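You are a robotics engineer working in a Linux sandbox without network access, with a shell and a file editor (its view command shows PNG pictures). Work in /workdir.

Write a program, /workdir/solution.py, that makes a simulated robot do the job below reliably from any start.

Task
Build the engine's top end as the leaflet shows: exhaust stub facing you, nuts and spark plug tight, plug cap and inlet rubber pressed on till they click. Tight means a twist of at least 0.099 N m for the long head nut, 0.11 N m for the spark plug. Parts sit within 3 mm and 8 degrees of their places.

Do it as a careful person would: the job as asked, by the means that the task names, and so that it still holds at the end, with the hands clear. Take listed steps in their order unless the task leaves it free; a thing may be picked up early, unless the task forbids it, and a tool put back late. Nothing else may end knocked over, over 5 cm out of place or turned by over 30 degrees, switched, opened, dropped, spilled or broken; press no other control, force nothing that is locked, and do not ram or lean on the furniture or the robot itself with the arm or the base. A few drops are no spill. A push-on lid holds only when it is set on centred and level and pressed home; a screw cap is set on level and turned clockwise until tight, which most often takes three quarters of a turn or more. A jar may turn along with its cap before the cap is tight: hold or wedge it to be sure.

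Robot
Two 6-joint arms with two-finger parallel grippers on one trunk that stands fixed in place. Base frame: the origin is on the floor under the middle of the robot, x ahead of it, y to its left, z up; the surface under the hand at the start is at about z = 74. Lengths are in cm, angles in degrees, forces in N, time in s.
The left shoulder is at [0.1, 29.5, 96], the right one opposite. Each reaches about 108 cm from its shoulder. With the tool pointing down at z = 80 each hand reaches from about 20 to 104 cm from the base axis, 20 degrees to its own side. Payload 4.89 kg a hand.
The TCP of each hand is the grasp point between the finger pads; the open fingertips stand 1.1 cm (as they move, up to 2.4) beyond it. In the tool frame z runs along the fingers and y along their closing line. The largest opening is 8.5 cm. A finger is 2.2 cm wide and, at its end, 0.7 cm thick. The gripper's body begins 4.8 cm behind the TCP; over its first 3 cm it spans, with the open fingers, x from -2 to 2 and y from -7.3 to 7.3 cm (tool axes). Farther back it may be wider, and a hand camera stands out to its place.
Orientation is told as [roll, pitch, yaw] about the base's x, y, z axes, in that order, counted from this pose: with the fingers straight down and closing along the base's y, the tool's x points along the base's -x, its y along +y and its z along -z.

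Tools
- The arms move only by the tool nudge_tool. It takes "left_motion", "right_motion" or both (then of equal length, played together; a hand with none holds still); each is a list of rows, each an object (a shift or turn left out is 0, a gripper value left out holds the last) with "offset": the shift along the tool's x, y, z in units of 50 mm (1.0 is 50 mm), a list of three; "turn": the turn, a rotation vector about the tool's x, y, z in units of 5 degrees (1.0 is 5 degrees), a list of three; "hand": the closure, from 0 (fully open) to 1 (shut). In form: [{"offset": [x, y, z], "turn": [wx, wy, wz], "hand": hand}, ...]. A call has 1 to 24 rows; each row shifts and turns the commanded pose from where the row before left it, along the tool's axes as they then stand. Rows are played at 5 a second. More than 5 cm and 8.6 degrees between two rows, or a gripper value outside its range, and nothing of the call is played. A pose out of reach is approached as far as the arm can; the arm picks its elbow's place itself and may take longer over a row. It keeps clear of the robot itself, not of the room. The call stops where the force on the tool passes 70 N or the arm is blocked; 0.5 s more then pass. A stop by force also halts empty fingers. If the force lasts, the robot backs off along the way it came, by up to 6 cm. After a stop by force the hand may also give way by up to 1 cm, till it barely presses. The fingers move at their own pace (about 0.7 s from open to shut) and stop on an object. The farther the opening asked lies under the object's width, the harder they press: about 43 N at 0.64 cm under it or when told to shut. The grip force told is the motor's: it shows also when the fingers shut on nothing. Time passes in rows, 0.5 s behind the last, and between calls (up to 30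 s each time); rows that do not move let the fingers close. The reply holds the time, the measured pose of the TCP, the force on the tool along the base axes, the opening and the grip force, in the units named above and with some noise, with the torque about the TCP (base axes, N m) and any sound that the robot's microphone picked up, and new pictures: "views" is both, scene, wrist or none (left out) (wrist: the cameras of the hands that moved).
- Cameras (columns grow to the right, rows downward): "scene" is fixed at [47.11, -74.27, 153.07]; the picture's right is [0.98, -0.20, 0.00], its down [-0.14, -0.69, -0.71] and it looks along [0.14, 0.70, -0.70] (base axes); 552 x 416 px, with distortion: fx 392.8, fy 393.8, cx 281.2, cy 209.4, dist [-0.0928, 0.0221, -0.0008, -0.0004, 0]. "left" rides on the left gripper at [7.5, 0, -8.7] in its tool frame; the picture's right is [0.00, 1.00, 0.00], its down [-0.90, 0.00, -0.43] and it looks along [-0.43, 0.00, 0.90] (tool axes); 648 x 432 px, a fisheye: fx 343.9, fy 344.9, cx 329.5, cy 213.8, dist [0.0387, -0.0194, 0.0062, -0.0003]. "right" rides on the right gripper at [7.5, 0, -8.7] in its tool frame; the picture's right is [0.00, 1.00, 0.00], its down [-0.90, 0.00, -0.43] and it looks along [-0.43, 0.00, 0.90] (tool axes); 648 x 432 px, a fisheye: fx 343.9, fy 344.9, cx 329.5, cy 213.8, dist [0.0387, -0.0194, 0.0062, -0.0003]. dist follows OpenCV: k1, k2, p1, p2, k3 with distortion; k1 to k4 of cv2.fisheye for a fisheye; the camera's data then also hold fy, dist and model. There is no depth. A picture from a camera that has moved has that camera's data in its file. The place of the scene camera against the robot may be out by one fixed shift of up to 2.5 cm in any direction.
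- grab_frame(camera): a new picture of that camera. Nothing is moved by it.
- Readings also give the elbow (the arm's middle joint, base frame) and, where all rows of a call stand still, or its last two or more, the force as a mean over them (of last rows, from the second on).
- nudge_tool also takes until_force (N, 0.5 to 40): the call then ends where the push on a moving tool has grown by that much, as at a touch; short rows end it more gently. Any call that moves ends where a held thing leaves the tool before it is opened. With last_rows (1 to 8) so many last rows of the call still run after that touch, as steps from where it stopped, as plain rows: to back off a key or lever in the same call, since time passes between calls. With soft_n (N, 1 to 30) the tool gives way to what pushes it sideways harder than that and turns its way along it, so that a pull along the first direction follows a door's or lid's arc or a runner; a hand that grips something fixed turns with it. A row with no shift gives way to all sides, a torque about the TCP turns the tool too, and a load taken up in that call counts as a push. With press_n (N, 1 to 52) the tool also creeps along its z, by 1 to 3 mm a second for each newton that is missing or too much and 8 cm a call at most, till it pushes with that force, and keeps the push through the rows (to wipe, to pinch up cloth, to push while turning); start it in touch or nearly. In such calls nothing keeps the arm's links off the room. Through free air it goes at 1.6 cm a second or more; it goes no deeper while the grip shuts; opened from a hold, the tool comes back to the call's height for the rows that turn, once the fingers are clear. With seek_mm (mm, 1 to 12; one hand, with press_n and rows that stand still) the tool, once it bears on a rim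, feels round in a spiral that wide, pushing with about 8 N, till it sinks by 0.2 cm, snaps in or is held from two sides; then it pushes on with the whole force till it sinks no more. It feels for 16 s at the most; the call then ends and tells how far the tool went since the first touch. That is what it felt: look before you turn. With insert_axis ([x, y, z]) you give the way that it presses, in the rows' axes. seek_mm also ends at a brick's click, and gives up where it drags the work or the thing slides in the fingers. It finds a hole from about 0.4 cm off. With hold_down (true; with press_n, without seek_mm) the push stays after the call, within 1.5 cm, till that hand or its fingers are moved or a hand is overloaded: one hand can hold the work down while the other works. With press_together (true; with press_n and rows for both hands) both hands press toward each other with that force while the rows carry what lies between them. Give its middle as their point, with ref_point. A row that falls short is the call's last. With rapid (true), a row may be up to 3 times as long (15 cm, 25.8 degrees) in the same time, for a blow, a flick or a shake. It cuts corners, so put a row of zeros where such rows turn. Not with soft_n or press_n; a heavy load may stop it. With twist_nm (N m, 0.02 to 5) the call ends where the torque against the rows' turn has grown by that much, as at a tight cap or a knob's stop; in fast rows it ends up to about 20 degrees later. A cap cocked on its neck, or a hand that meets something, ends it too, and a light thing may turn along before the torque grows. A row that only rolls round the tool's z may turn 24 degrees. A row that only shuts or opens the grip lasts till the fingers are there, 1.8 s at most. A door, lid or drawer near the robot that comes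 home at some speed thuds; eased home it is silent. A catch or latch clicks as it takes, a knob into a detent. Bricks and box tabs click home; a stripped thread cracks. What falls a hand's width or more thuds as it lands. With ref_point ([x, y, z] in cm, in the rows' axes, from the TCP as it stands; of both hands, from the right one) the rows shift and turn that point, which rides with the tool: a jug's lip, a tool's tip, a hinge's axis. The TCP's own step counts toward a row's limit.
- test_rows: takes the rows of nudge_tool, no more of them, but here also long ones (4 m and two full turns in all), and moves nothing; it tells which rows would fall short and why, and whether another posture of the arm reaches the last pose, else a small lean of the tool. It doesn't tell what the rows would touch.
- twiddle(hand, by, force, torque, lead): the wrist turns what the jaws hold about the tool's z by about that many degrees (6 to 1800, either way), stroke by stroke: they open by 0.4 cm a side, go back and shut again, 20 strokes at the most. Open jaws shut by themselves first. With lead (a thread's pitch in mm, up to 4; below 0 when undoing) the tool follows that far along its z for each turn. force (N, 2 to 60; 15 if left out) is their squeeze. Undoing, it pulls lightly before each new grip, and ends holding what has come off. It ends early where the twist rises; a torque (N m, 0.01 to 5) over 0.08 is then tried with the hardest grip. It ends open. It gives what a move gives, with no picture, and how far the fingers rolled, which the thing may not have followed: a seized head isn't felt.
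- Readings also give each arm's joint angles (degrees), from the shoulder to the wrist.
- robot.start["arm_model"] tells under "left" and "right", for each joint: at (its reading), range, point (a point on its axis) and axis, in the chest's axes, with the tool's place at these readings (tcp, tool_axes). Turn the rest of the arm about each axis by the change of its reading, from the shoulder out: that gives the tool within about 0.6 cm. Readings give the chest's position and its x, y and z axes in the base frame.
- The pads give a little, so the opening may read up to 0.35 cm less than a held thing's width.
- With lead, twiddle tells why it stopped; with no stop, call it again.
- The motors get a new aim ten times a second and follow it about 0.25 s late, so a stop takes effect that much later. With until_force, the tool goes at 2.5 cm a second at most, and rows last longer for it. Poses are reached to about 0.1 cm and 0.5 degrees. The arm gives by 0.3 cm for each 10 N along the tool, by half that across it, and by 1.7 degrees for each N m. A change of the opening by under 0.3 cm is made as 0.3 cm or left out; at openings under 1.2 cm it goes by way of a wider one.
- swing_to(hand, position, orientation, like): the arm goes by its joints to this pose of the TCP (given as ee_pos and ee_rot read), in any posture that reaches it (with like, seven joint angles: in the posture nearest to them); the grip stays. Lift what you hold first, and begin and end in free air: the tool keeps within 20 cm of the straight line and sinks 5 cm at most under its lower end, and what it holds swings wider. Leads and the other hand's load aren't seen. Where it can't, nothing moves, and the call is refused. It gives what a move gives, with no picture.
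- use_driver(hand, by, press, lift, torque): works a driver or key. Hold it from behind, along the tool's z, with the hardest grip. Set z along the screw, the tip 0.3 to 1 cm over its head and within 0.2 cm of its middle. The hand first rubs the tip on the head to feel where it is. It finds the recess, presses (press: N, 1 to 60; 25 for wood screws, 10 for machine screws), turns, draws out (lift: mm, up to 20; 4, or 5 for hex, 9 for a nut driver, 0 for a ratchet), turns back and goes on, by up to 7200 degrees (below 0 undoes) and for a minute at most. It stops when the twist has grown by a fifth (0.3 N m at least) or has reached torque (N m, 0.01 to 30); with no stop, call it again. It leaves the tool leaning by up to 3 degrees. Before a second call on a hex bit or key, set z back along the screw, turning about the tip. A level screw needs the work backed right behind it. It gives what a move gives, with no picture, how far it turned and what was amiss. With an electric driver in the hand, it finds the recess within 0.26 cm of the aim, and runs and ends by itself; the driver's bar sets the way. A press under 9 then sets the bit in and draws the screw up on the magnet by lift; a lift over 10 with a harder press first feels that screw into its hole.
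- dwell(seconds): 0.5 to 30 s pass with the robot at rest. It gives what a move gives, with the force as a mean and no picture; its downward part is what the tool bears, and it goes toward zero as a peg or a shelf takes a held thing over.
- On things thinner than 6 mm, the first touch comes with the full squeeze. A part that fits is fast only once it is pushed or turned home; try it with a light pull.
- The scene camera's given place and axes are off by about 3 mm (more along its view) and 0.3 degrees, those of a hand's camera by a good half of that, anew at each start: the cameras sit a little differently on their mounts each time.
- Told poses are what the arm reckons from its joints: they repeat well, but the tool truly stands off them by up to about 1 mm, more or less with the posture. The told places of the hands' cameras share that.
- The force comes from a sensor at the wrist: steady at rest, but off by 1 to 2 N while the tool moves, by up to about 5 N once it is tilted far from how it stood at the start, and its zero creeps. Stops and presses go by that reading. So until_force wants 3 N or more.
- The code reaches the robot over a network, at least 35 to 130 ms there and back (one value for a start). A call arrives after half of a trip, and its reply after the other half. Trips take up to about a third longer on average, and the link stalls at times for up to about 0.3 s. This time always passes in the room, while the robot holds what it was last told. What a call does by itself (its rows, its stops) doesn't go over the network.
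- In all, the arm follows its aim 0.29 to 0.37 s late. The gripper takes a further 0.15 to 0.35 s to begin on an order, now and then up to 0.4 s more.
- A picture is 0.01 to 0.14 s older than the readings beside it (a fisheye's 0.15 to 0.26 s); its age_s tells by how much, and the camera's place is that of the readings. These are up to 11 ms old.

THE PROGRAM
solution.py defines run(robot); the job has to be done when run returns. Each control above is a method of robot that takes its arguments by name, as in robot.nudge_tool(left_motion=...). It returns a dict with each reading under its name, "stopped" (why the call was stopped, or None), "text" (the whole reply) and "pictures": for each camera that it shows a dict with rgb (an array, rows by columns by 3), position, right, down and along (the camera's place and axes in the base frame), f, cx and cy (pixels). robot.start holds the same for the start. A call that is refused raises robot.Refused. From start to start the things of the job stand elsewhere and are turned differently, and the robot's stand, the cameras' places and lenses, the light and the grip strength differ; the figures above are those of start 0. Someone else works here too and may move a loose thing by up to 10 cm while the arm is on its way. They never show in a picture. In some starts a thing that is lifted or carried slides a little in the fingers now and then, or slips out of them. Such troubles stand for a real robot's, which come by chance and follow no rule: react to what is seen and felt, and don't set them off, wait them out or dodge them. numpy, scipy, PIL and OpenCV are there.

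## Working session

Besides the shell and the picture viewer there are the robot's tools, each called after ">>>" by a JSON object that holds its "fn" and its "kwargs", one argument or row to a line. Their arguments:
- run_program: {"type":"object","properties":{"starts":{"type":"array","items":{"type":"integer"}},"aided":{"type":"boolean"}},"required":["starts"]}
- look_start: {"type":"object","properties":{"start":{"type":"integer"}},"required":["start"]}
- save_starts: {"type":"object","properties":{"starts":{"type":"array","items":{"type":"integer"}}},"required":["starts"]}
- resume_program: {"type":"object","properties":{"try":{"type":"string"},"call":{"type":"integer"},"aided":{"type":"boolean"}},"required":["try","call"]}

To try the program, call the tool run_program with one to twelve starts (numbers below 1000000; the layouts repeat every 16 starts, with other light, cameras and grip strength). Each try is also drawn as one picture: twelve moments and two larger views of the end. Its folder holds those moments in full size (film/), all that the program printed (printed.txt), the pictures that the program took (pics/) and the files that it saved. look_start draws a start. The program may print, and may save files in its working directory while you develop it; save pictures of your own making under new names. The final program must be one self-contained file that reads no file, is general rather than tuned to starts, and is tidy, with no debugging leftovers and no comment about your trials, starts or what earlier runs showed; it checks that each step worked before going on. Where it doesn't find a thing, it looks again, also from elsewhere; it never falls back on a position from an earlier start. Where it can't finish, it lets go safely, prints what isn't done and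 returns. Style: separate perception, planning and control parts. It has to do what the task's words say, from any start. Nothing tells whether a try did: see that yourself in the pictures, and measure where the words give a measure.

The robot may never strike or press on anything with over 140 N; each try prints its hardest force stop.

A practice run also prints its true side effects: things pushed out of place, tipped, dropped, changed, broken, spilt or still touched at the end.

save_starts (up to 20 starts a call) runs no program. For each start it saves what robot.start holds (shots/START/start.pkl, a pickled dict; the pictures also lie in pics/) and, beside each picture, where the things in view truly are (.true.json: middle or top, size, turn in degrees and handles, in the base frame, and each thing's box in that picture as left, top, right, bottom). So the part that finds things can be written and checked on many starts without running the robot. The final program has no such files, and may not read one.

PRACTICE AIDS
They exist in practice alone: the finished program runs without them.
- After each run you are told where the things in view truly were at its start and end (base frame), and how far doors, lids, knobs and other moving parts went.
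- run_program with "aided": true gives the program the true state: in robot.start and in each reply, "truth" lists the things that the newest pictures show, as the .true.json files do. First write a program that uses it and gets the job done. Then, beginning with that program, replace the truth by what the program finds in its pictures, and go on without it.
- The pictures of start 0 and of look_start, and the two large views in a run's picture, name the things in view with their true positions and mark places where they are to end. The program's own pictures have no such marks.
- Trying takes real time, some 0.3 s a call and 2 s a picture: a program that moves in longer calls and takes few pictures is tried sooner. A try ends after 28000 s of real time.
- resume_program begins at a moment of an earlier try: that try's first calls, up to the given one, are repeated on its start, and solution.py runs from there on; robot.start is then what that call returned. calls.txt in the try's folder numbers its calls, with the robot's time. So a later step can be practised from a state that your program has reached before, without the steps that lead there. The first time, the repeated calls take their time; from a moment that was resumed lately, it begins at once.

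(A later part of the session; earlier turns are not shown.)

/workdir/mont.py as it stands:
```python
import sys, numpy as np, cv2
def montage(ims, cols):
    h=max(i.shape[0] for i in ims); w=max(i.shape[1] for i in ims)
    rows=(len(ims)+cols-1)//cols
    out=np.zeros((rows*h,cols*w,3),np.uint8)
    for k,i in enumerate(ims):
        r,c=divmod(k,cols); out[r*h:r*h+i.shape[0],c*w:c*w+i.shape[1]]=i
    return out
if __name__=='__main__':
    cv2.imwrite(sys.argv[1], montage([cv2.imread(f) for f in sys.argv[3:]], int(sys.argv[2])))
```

```bash
mkdir -p /workdir/dev; cd /workdir; cat > dev/base0.py <<'E'
import math, pickle, time
import numpy as np, cv2
from scipy.spatial.transform import Rotation as Rot

DOWN = np.diag([-1.0, 1.0, -1.0])
def rot_from_rpy(rpy):
    return Rot.from_euler('xyz', rpy, degrees=True).as_matrix() @ DOWN
def rpy_from_rot(R):
    return Rot.from_matrix(R @ DOWN).as_euler('xyz', degrees=True)

def unproject(pic, uv):
    uv = np.asarray(uv, float).reshape(-1, 1, 2)
    K = np.array([[pic['f'], 0, pic['cx']], [0, pic['fy'], pic['cy']], [0, 0, 1]])
    d = np.asarray(pic['dist'], float)
    n = cv2.fisheye.undistortPoints(uv, K, d) if pic['model'] == 'fisheye' else cv2.undistortPoints(uv, K, d)
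    n = n.reshape(-1, 2)
    r = n[:, :1] * np.asarray(pic['right']) + n[:, 1:] * np.asarray(pic['down']) + np.asarray(pic['along'])
    return r / np.linalg.norm(r, axis=1, keepdims=True)
def on_plane(pic, uv, z):
    r = unproject(pic, uv); p = np.asarray(pic['position'])
    return p + r * ((z - p[2]) / r[:, 2:])

class Arm:
    def __init__(self, robot, side):
        self.robot, self.side = robot, side
        self.take(robot.start)
    def take(self, r):
        self.last = r
        self.p = np.array(r[self.side + '_ee_pos'], float)
        self.R = rot_from_rpy(r[self.side + '_ee_rot'])
        self.w = r[self.side + '_width']
        self.F = np.array(r[self.side + '_contact_force'], float)
        return r
    def rows(self, p, R, step=4.0, turn=8.0, hand=None):
        rv = Rot.from_matrix(self.R.T @ R).as_rotvec()
        n = max(1, math.ceil(np.linalg.norm(p - self.p) / step), math.ceil(np.degrees(np.linalg.norm(rv)) / turn))
        out = []
        for k in range(n):
            Rk = self.R @ Rot.from_rotvec(rv * k / n).as_matrix()
            row = dict(offset=list(Rk.T @ (p - self.p) / n / 5), turn=list(np.degrees(rv) / n / 5))
            if hand is not None: row['hand'] = hand
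            out.append(row)
        return out
    def go(self, p, R=None, step=4.0, turn=8.0, hand=None, **kw):
        rows = self.rows(np.array(p, float), self.R if R is None else R, step, turn, hand)
        for i in range(0, len(rows), 24):
            r = self.take(self.robot.nudge_tool(**{self.side + '_motion': rows[i:i + 24]}, **kw))
            if r['stopped']: print('STOPPED', r['stopped']); break
        return r
    def shot(self):
        return self.robot.grab_frame(camera=self.side)['pictures'][self.side]
E
python3 - <<'E'
import sys; sys.path.insert(0,'dev')
from base0 import *
d=pickle.load(open('shots/0/start.pkl','rb'))
print(on_plane(d['pictures']['left'],[[205,337],[405,333]],74.3))
print(on_plane(d['pictures']['scene'],[[348,158],[408,254]],74.3))
def tri(obs):
    A=np.zeros((3,3));b=np.zeros(3)
    for pic,uv in obs:
        r=unproject(pic,uv)[0];M=np.eye(3)-np.outer(r,r);A+=M;b+=M@pic['position']
    return np.linalg.solve(A,b)
E
```

```text
[[ 93.41652768 -19.83098798  74.3       ]
 [ 91.26476115  23.26202007  74.3       ]]
[[ 89.60892078  22.52995688  74.3       ]
 [ 91.95210917 -19.11362124  74.3       ]]
```

```bash
cd /workdir; cat dev/base0.py > solution.py; cat >> solution.py <<'E'

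def run(robot):
    L, Rr = Arm(robot, 'left'), Arm(robot, 'right')
    print([m for m in dir(robot) if not m.startswith('_')])
    print(robot.start.get('truth'))
    r = Rr.go([50, -50, 112]); print(r['text'])
    L.take(r)
    def view(cam, pitch, yaw=0):
        R = rot_from_rpy([0, -pitch, yaw])
        p = np.array(cam) - R @ np.array([7.5, 0, -8.7])
        r = L.go(p, R); print(p, r['text'])
        pic = L.shot()
        return pic
    pics = []
    pics.append(view([75, 2, 112], 25))
    for y in (15, 2, -11):
        pics.append(view([86, y, 107], 35))
    for y in (-11, 2, 15):
        pics.append(view([83, y, 99] if y != 2 else [83,2,104], 25))
    pickle.dump(pics, open('pics.pkl', 'wb'))
E
```

```text
(no output)
```

```bash
cd /workdir; python3 - <<'E'
import sys; sys.path.insert(0,'dev')
from base0 import *
d=pickle.load(open('shots/0/start.pkl','rb'))
def tri(obs):
    A=np.zeros((3,3));b=np.zeros(3)
    for pic,uv in obs:
        r=unproject(pic,uv)[0];M=np.eye(3)-np.outer(r,r);A+=M;b+=M@pic['position']
    return np.linalg.solve(A,b)
for cam,p in (([75,2,112],25),([86,2,107],35),([83,15,99],25),([83,2,104],25)):
    R = rot_from_rpy([0, -p, 0]); print(np.array(cam)-R@np.array([7.5,0,-8.7]), R[:,2])
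# top corners of the leaflet
pic=d['pictures']['scene']
for uv in ([403,84],[490,168]):
    r=unproject(pic,uv)[0]
    for z in (88,92,96,100): print(uv,z,on_plane(pic,uv,z))
im=cv2.imread('shots/0/pics/000_left.png'); cv2.imwrite('v/a.png',cv2.resize(im[200:432,170:450],None,fx=4,fy=4,interpolation=cv2.INTER_CUBIC)[::-1,::-1])
E
```

```text
[ 85.47408728   2.         107.28475922] [ 0.42261826  0.         -0.90630779]
[ 97.13375533   2.         104.17520049] [ 0.57357644  0.         -0.81915204]
[93.47408728 15.         94.28475922] [ 0.42261826  0.         -0.90630779]
[93.47408728  2.         99.28475922] [ 0.42261826  0.         -0.90630779]
[403, 84] 88 [[115.62855216  43.04081687  88.        ]]
[403, 84] 92 [[111.41656186  35.82945575  92.        ]]
[403, 84] 96 [[107.20457157  28.61809464  96.        ]]
[403, 84] 100 [[102.99258127  21.40673353 100.        ]]
[490, 168] 88 [[119.08310208  -5.96014235  88.        ]]
[490, 168] 92 [[114.65875279 -10.15930373  92.        ]]
[490, 168] 96 [[110.2344035 -14.3584651  96.       ]]
[490, 168] 100 [[105.81005421 -18.55762647 100.        ]]
```

View /workdir/v/a.png

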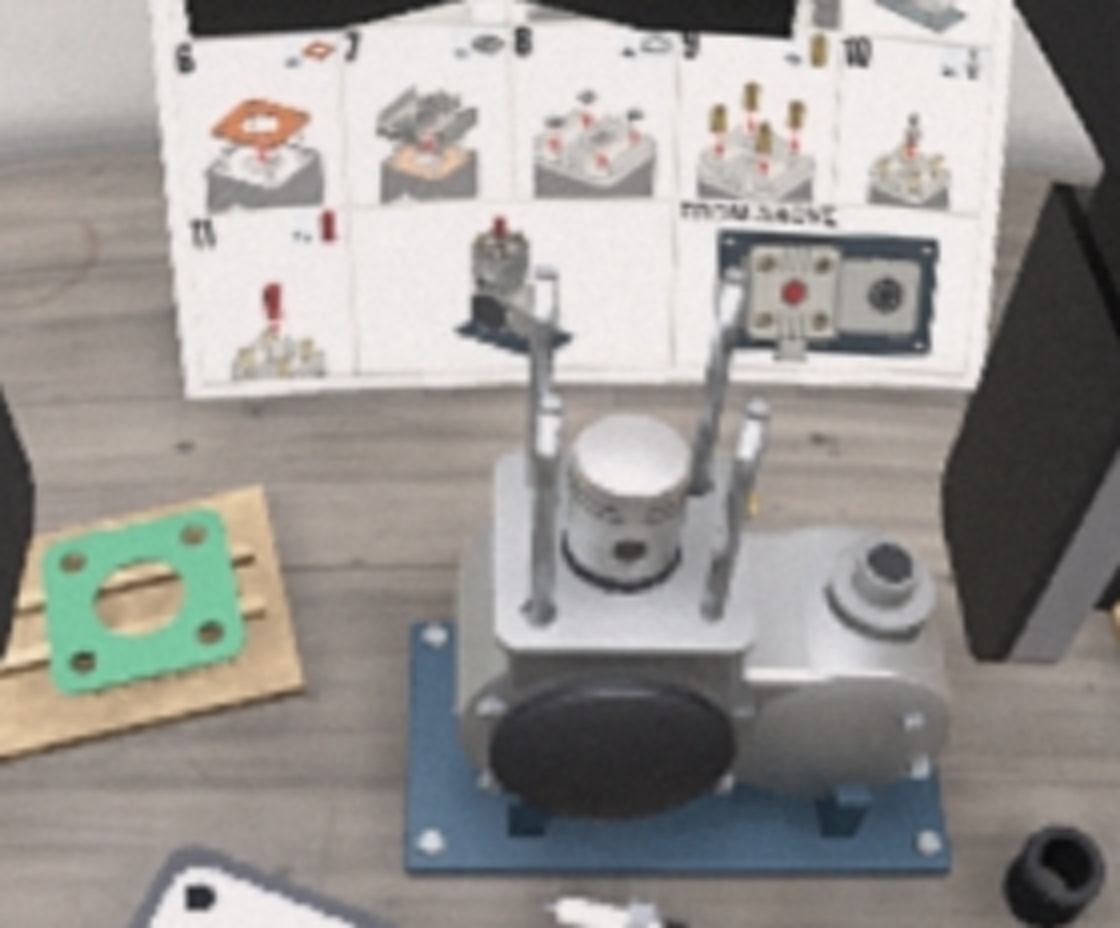

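```bash
cd /workdir; cat dev/base0.py > solution.py; cat >> solution.py <<'E'

def run(robot):
    L, Rr = Arm(robot, 'left'), Arm(robot, 'right')
    print([m for m in dir(robot) if not m.startswith('_')])
    print(robot.start.get('truth'))
    r = Rr.go([50, -50, 112]); print(r['text'])
    L.take(r)
    def view(cam, pitch, yaw=0):
        R = rot_from_rpy([0, -pitch, yaw])
        p = np.array(cam) - R @ np.array([7.5, 0, -8.7])
        r = L.go(p, R); print(p, r['text'])
        pic = L.shot()
        return pic
    pics = []
    pics.append(view([72, 2, 115], 25))
    for y in (15, 2, -11):
        pics.append(view([86, y, 106], 35))
    for y in (-11,):
        pics.append(view([84, y, 97], 30))
    view([84, -11, 106], 30)
    view([84, 17, 106], 30)
    pics.append(view([84, 17, 97], 30))
    view([84, 17, 112], 30)
    pics.append(view([62, 5, 120], 0))
    pics.append(view([72, 5, 118], -25))
    pics.append(view([66, 5, 113], -10))
    pickle.dump(pics, open('pics.pkl', 'wb'))
E
```

```text
(no output)
```

>>> {"fn": "run_program", "kwargs": {
  "starts": [0],
  "aided": true
}}

```text
start 0: the program ran to its end; ended at 24 s after 25 calls; force stops 0; side effects: none; picture: runs/003_start0/film.png
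truly, at the start (base frame, cm): green base gasket middle [76.5, 23.3, 75.8], turned -76.0 degrees; copper head gasket middle [73.1, 36.9, 75.8], turned -76.0 degrees; cylinder barrel middle [54.4, 16.9, 77.4], turned -113.0 degrees; cylinder head middle [55.7, 35.2, 75.3], turned 46.0 degrees; dowel sleeve middle [78.3, -27.1, 75.7], turned 19.0 degrees; dowel sleeve middle [45.9, -21.7, 74.8], turned 155.0 degrees; head washer middle [67.4, -27.7, 75.8], turned -82.0 degrees; head washer middle [68.2, -33.2, 75.8], turned -82.0 degrees; head washer middle [69.0, -38.6, 75.8], turned -82.0 degrees; head washer middle [69.8, -44.1, 75.8], turned -82.0 degrees; long head nut middle [50.8, -21.2, 74.6], turned 38.0 degrees; long head nut middle [78.8, -5.7, 74.6], turned -177.0 degrees; long head nut middle [56.9, -8.5, 74.6], turned 151.0 degrees; long head nut middle [83.3, -4.0, 74.6], turned 151.0 degrees; spark plug middle [60.9, 2.5, 75.0], turned 165.0 degrees; red plug cap middle [59.4, -40.5, 75.9], turned -47.0 degrees
truly, at the end (base frame, cm): green base gasket middle [76.5, 23.3, 75.8], turned -76.0 degrees; copper head gasket middle [73.1, 36.9, 75.8], turned -76.0 degrees; cylinder barrel middle [54.4, 16.9, 77.4], turned -113.0 degrees; cylinder head middle [55.7, 35.2, 75.3], turned 46.0 degrees; dowel sleeve middle [78.3, -27.1, 75.7], turned 19.0 degrees; dowel sleeve middle [45.9, -21.7, 74.8], turned 155.0 degrees; head washer middle [67.4, -27.7, 75.8], turned -82.0 degrees; head washer middle [68.2, -33.2, 75.8], turned -82.0 degrees; head washer middle [69.0, -38.6, 75.8], turned -82.0 degrees; head washer middle [69.8, -44.1, 75.8], turned -82.0 degrees; long head nut middle [50.8, -21.2, 74.6], turned 38.0 degrees; long head nut middle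 [78.8, -5.7, 74.6], turned -177.0 degrees; long head nut middle [56.9, -8.5, 74.6], turned 151.0 degrees; long head nut middle [83.3, -4.0, 74.6], turned 151.0 degrees; spark plug middle [60.9, 2.5, 75.0], turned 165.0 degrees; red plug cap middle [59.4, -40.5, 75.9], turned -47.0 degrees
.0, 0.0], [0.0, 0.0, 1.0]]
[ 69.5   5.  111.3] time: 20.9
left_ee_pos: [69.48, 4.92, 111.25]
left_ee_rot: [0.3, -0.2, 0.1]
left_contact_force: [1.4, -0.4, 0.4]
left_wrist_torque: [0.04, 0.23, 0.0]
left_width: 8.53
left_grasp_force: 0.1
left_joint angles: [19.9, 33.2, 0.0, 51.1, 84.4, 90.3, 20.0]
left_elbow: [27.71, 33.4, 131.6]
right_ee_pos: [49.96, -50.02, 111.99]
right_ee_rot: [0.0, -0.1, 0.0]
right_contact_force: [0.0, 0.2, -0.2]
right_wrist_torque: [-0.03, 0.02, 0.0]
right_width: 8.53
right_grasp_force: 0.1
right_joint angles: [-27.8, -8.9, 0.0, 101.5, 92.7, 90.0, -27.8]
right_elbow: [0.49, -38.31, 137.99]
left joints allow a turn about the tool's z of: [190.0, -150.0]
chest position: [-0.0, -0.01, 96.0]
chest axes: [[1.0, 0.0, 0.0], [0.0, 1.0, 0.0001], [0.0, -0.0001, 1.0]]
[ 75.12052953   5.         106.94548529] time: 22.5
left_ee_pos: [73.28, 4.97, 108.42]
left_ee_rot: [0.1, 16.3, 0.0]
left_contact_force: [-0.1, 0.3, 0.0]
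left_wrist_torque: [-0.06, 0.02, 0.0]
left_width: 8.53
left_grasp_force: 0.1
left_joint angles: [17.3, 60.2, 0.0, 3.7, 48.3, 85.3, 16.6]
left_elbow: [40.98, 30.39, 117.09]
left hand out of reach, approached as far as the arm can: row 3 (row 3: joint 3 at its end (1 is at the shoulder); short by 0.7 cm and 2.0 degrees)
right_ee_pos: [49.99, -50.01, 111.99]
right_ee_rot: [-0.1, -0.1, 0.0]
right_contact_force: [0.7, -0.4, 0.1]
right_wrist_torque: [0.06, 0.09, -0.01]
right_width: 8.53
right_grasp_force: 0.0
right_joint angles: [-27.8, -8.9, 0.0, 101.5, 92.7, 90.0, -27.8]
right_elbow: [0.49, -38.31, 137.99]
left joints allow a turn about the tool's z of: [190.0, -150.0]
chest position: [0.02, 0.0, 96.0]
chest axes: [[1.0, 0.0, -0.0001], [0.0, 1.0, 0.0], [0.0001, 0.0, 1.0]]
[ 71.875319     5.         103.12981122] time: 24.0
left_ee_pos: [71.74, 4.93, 103.09]
left_ee_rot: [0.2, 10.6, 0.0]
left_contact_force: [0.8, 0.4, 0.3]
left_wrist_torque: [-0.08, 0.12, 0.0]
left_width: 8.53
left_grasp_force: 0.1
left_joint angles: [18.2, 43.5, 0.0, 43.8, 77.2, 86.9, 17.8]
left_elbow: [33.6, 32.2, 126.8]
right_ee_pos: [49.96, -50.01, 112.0]
right_ee_rot: [0.0, 0.0, 0.0]
right_contact_force: [0.2, -0.6, -0.4]
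right_wrist_torque: [0.09, 0.02, 0.0]
right_width: 8.53
right_grasp_force: 0.1
right_joint angles: [-27.8, -8.9, 0.0, 101.5, 92.7, 90.0, -27.8]
right_elbow: [0.49, -38.31, 137.99]
left joints allow a turn about the tool's z of: [190.0, -150.0]
chest position: [-0.0, 0.0, 96.0]
chest axes: [[1.0, 0.0001, 0.0], [-0.0001, 1.0, 0.0], [0.0, 0.0, 1.0]]
```

```bash
cd /workdir; ls runs/003_start0 runs/003_start0/pics; head -c 3500 runs/003_start0/printed.txt; echo; head -5 runs/003_start0/calls.txt | cut -c1-300; python3 - <<'E'
import sys; sys.path.insert(0,'dev')
from base0 import *
from mont import montage
P=pickle.load(open('runs/003_start0/pics.pkl','rb'))
ims=[np.ascontiguousarray(p['rgb'][::-1,::-1,::-1]) for p in P]
cv2.imwrite('v/a.png',montage(ims,3))
E
```

```text
runs/003_start0:
calls.txt
film
film.png
pics
pics.pkl
printed.txt
solution.py

runs/003_start0/pics:
000_left.json
000_left.png
000_right.json
000_right.png
000_scene.json
000_scene.png
003_left.json
003_left.png
006_left.json
006_left.png
008_left.json
008_left.png
010_left.json
010_left.png
012_left.json
012_left.png
015_left.json
015_left.png
017_left.json
017_left.png
019_left.json
019_left.png
022_left.json
022_left.png
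024_left.json
024_left.png
026_left.json
026_left.png
029_left.json
029_left.png
['Refused', 'start']
[{'name': 'green base gasket', 'centre': [76.5, 23.3, 75.8], 'size': [8.8, 8.8, 0.2], 'yaw': -76.0, 'tilt': 0, 'foot_top_z': [75.7, 75.9]}, {'name': 'copper head gasket', 'centre': [73.1, 36.9, 75.8], 'size': [8.0, 8.0, 0.2], 'yaw': -76.0, 'tilt': 0, 'foot_top_z': [75.7, 75.9]}, {'name': 'cylinder barrel', 'centre': [54.4, 16.9, 77.4], 'size': [9.6, 12.1, 6.8], 'yaw': -113.0, 'tilt': 0, 'foot_top_z': [74.0, 80.8]}, {'name': 'cylinder head', 'centre': [55.7, 35.2, 75.3], 'size': [9.6, 9.6, 2.6], 'yaw': 46.0, 'tilt': 0, 'foot_top_z': [74.0, 76.6]}, {'name': 'dowel sleeve', 'centre': [78.3, -27.1, 75.7], 'size': [1.2, 1.2, 1.6], 'yaw': 19.0, 'tilt': 0, 'foot_top_z': [74.9, 76.5]}, {'name': 'dowel sleeve', 'centre': [45.9, -21.7, 74.8], 'size': [1.2, 1.2, 1.6], 'yaw': 155.0, 'tilt': 0, 'foot_top_z': [74.0, 75.6]}, {'name': 'head washer', 'centre': [67.4, -27.7, 75.8], 'size': [1.8, 1.6, 0.2], 'yaw': -82.0, 'tilt': 0, 'foot_top_z': [75.7, 75.9]}, {'name': 'head washer', 'centre': [68.2, -33.2, 75.8], 'size': [1.8, 1.6, 0.2], 'yaw': -82.0, 'tilt': 0, 'foot_top_z': [75.7, 75.9]}, {'name': 'head washer', 'centre': [69.0, -38.6, 75.8], 'size': [1.8, 1.6, 0.2], 'yaw': -82.0, 'tilt': 0, 'foot_top_z': [75.7, 75.9]}, {'name': 'head washer', 'centre': [69.8, -44.1, 75.8], 'size': [1.8, 1.6, 0.2], 'yaw': -82.0, 'tilt': 0, 'foot_top_z': [75.7, 75.9]}, {'name': 'long head nut', 'centre': [50.8, -21.2, 74.6], 'size': [1.3, 1.5, 2.8], 'yaw': 38.0, 'tilt': 90, 'foot_top_z': [74.0, 75.3]}, {'name': 'long head nut', 'centre': [78.8, -5.7, 74.6], 'size': [1.3, 1.5, 2.8], 'yaw': -177.0, 'tilt': 90, 'foot_top_z': [74.0, 75.3]}, {'name': 'long head nut', 'centre': [56.9, -8.5, 74.6], 'size': [1.3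, 1.5, 2.8], 'yaw': 151.0, 'tilt': 90, 'foot_top_z': [74.0, 75.3]}, {'name': 'long head nut', 'centre': [83.3, -4.0, 74.6], 'size': [1.3, 1.5, 2.8], 'yaw': 151.0, 'tilt': 90, 'foot_top_z': [74.0, 75.3]}, {'name': 'spark plug', 'centre': [60.9, 2.5, 75.0], 'size': [2.1, 2.4, 5.9], 'yaw': 165.0, 'tilt': 90, 'foot_top_z': [73.5, 76.6]}, {'name': 'red plug cap', 'centre': [59.4, -40.5, 75.9], 'size': [2.1, 2.1, 4.8], 'yaw': -47.0, 'tilt': 90, 'foot_top_z': [74.9, 77.0]}]
time: 1.8
left_ee_pos: [46.77, 7.65, 116.59]
left_ee_rot: [-0.1, -0.1, -0.1]
left_contact_force: [0.3, -0.2, 0.2]
left_wrist_torque: [0.01, 0.05, 0.0]
left_width: 8.53
left_grasp_force: 0.0
left_joint angles: [25.6, 3.2, 0.0, 83.4, 86.8, 90.0, 25.4]
left_elbow: [7.9, 40.3, 138.4]
right_ee_pos: [50.0, -50.01, 112.01]
right_ee_rot: [0.1, -0.1, 0.0]
right_contact_force: [0.5, 0.4, 0.2]
right_wrist_torque: [-0.06, 0.07, 0.03]
right_width: 8.53
right_grasp_force: 0.1
right_joint angles: [-27.8, -8.8, 0.0, 101.4, 92.6, 89.9, -27.8]
right_elbow: [0.6, -38.31, 138.01]
right joints allow a turn about the tool's z of: [200.0, -140.0]
chest position: [0.01, 0.0, 96.0]
chest axes: [[1.0, 0.0, 0.0], [0.0, 1.0, 0.0], [0.0, 0.0, 1.0]]
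[ 82.47408728   2.         110.28475922] time: 4.6
left_ee_pos: [82.45, 2.03, 110.2]
left_ee_rot: [0.2, -24.8, -0.1]
left_contact_force: [1.1, -0.6, 1.3]
left_wrist_torque: [0.09, 0.18, 0.04]
left_width: 8.53
left_grasp_force: 0.1
left_joint angles: [21.2, 41.0, 0.0, 48.7, 113.0, 98.9, 19.3]
left_elbow: [31.81, 31.28, 128.1]
right_ee_pos: [49.98, -50.01, 112.0]
right_ee_rot: [-0.1, -0.1, 0.0]
right_contact_force: [0.3, 0.1, 0.1]
right_wrist_torque: [-0.01, 0.06, 0.0]
right_width: 8.53
right_grasp_force: 0.0
right_joint angles: [-27.8, -8.9, 0.0, 101.5, 92.7, 90.0, -27.8]

1 1.8 s nudge_tool
2 4.6 s nudge_tool
3 4.8 s grab_frame
4 6.8 s nudge_tool
5 6.9 s grab_frame
```

View /workdir/v/a.png

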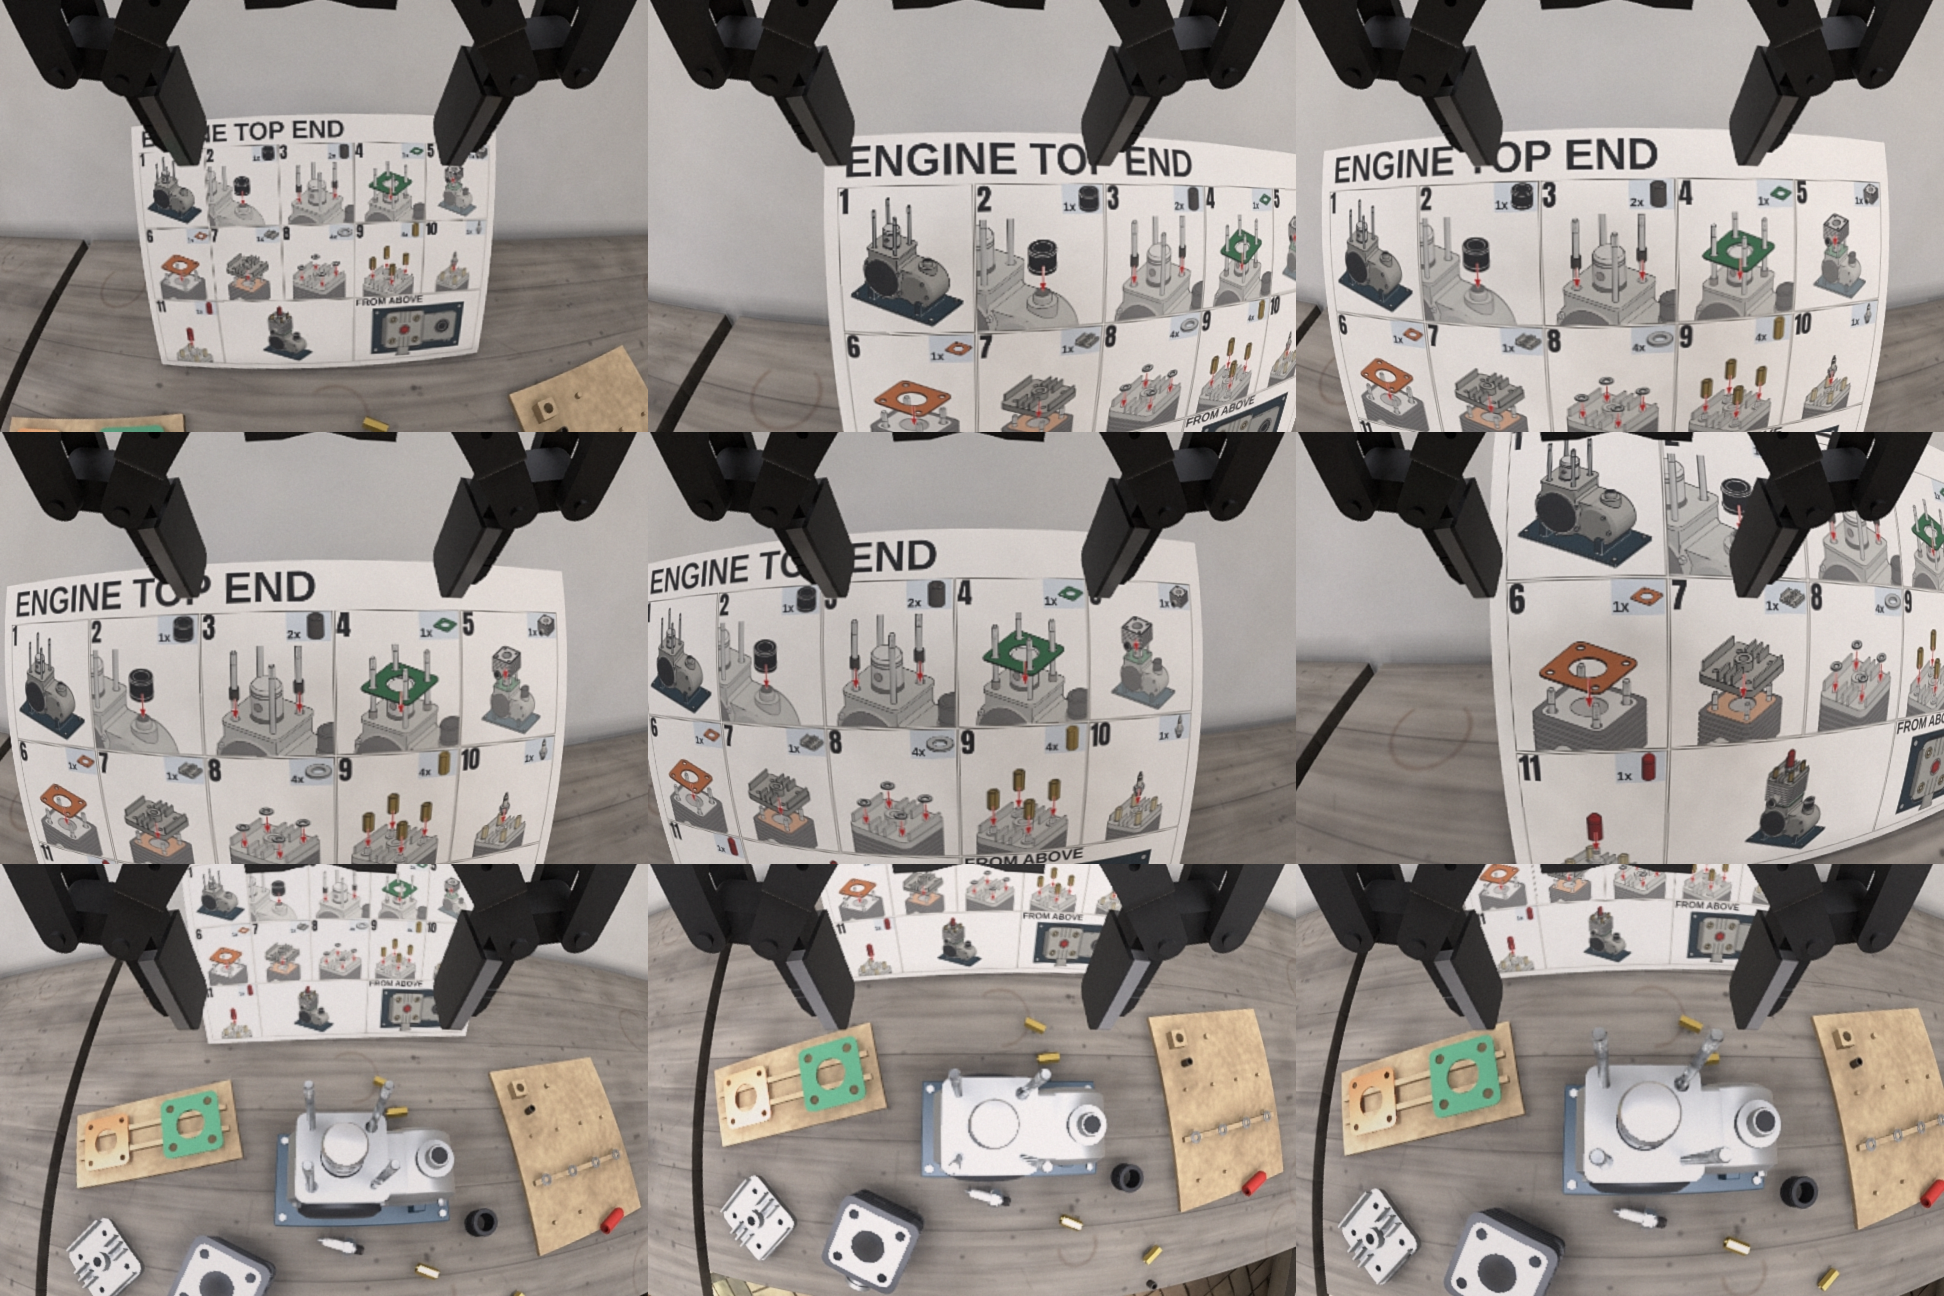

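```bash
cd /workdir; python3 - <<'E'
import sys; sys.path.insert(0,'dev')
from base0 import *
from mont import montage
P=pickle.load(open('runs/003_start0/pics.pkl','rb'))
ims=[np.ascontiguousarray(p['rgb'][::-1,::-1,::-1]) for p in P]
z=lambda im,x0,y0,w,h,s: cv2.resize(im[y0:y0+h,x0:x0+w],None,fx=s,fy=s,interpolation=cv2.INTER_CUBIC)
cv2.imwrite('v/a.png',montage([z(ims[1],190,180,220,160,4),z(ims[3],195,175,220,160,4),z(ims[4],330,145,220,160,4),z(ims[5],280,140,220,160,4),z(ims[0],250,230,220,140,4),z(ims[8],260,150,240,180,3.6)],2))
E
```

```text
(no output)
```

View /workdir/v/a.png

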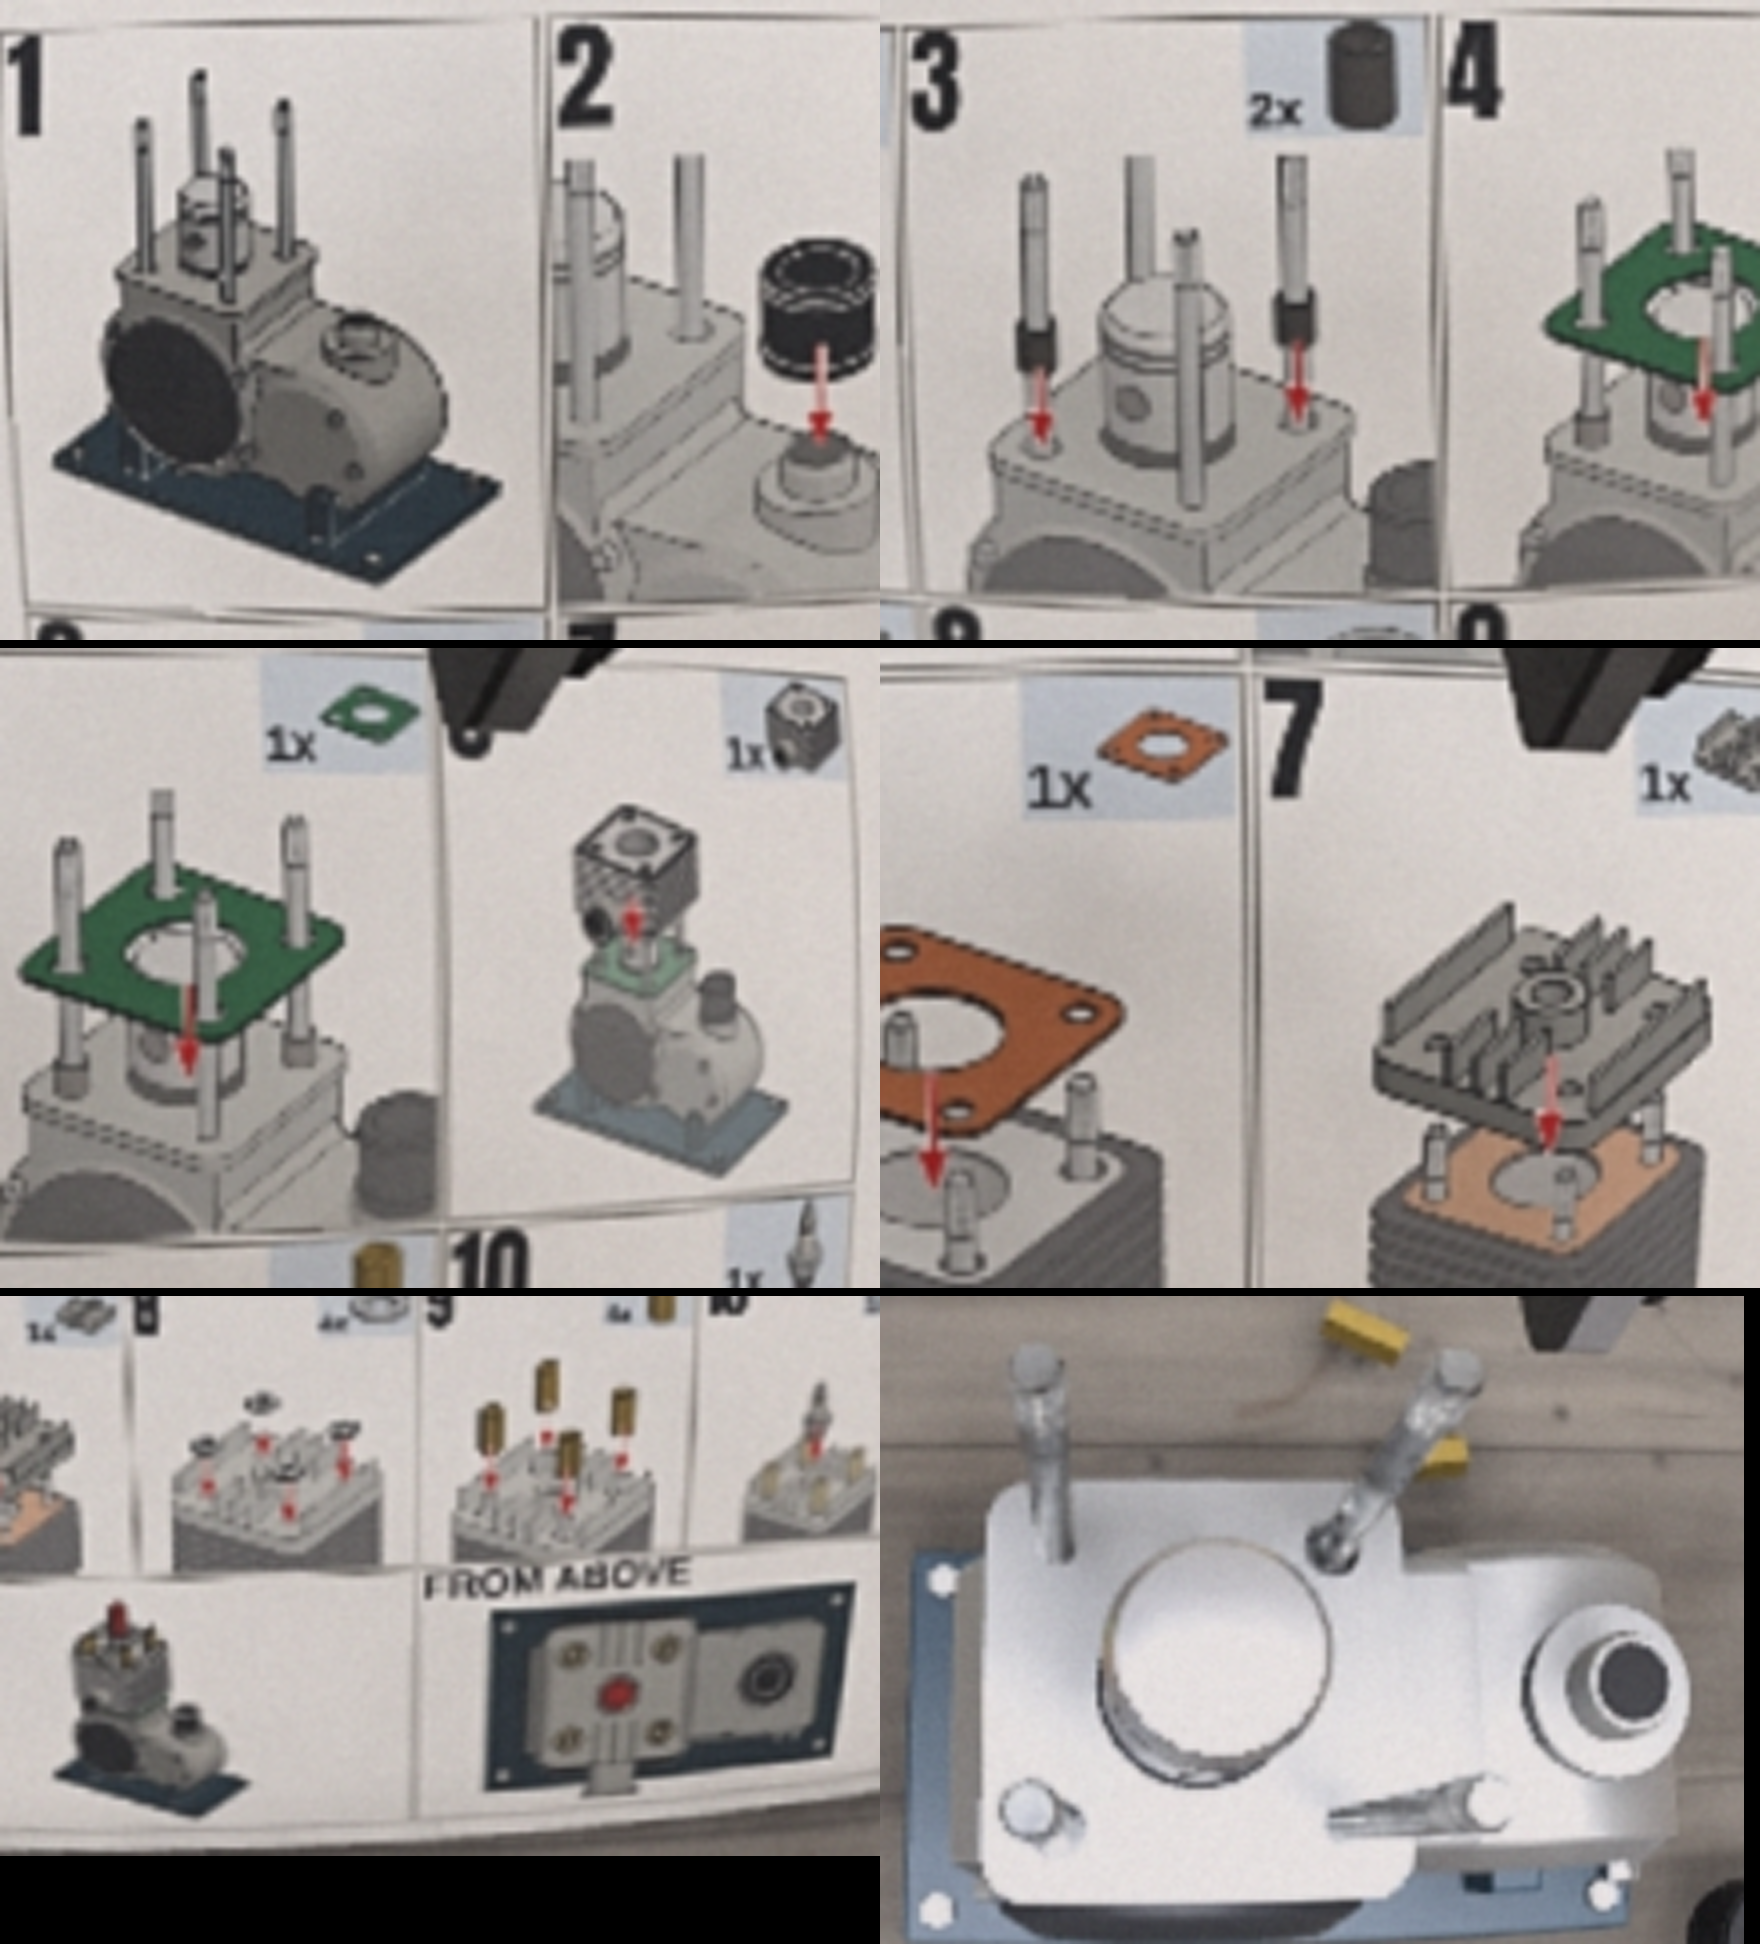

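View /workdir/runs/003_start0/film.png

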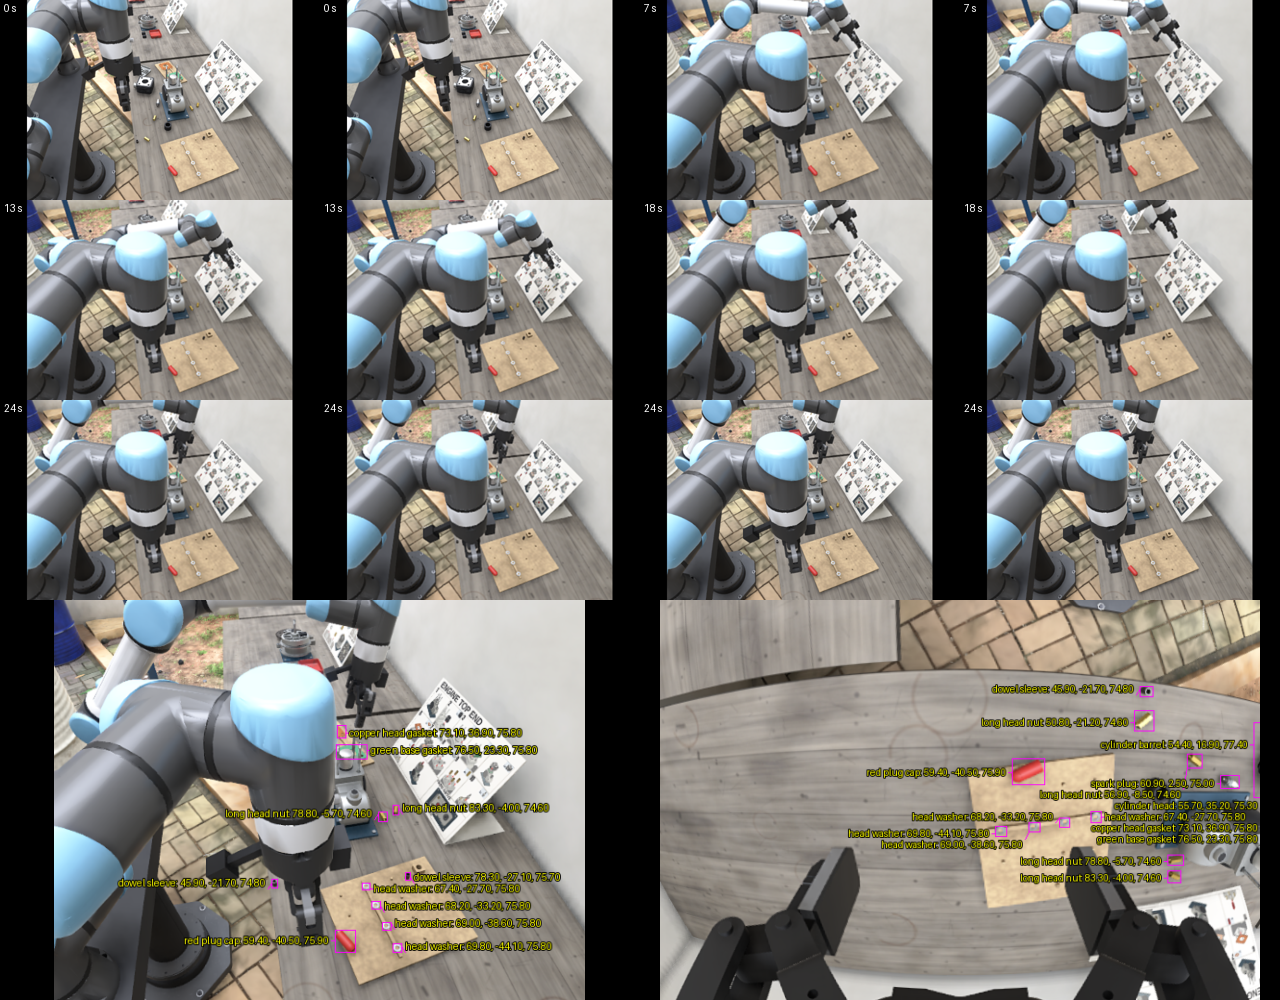

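```bash
cd /workdir
python3 - <<'E'
import sys; sys.path.insert(0,'dev')
from base0 import *
from mont import montage
ims=[]
for s in (0,1,4,9):
    d=pickle.load(open(f'shots/{s}/start.pkl','rb'))
    for c in ('left','right'):
        im=d['pictures'][c]['rgb'][...,::-1].astype(np.float32)/255
        im=(im**0.6*255).astype(np.uint8)
        ims.append(np.hstack([cv2.resize(im[255:345,140:230],None,fx=5,fy=5,interpolation=cv2.INTER_CUBIC),cv2.resize(im[255:345,425:515],None,fx=5,fy=5,interpolation=cv2.INTER_CUBIC)]))
cv2.imwrite('v/a.png',montage(ims,2))
E
```

```text
(no output)
```

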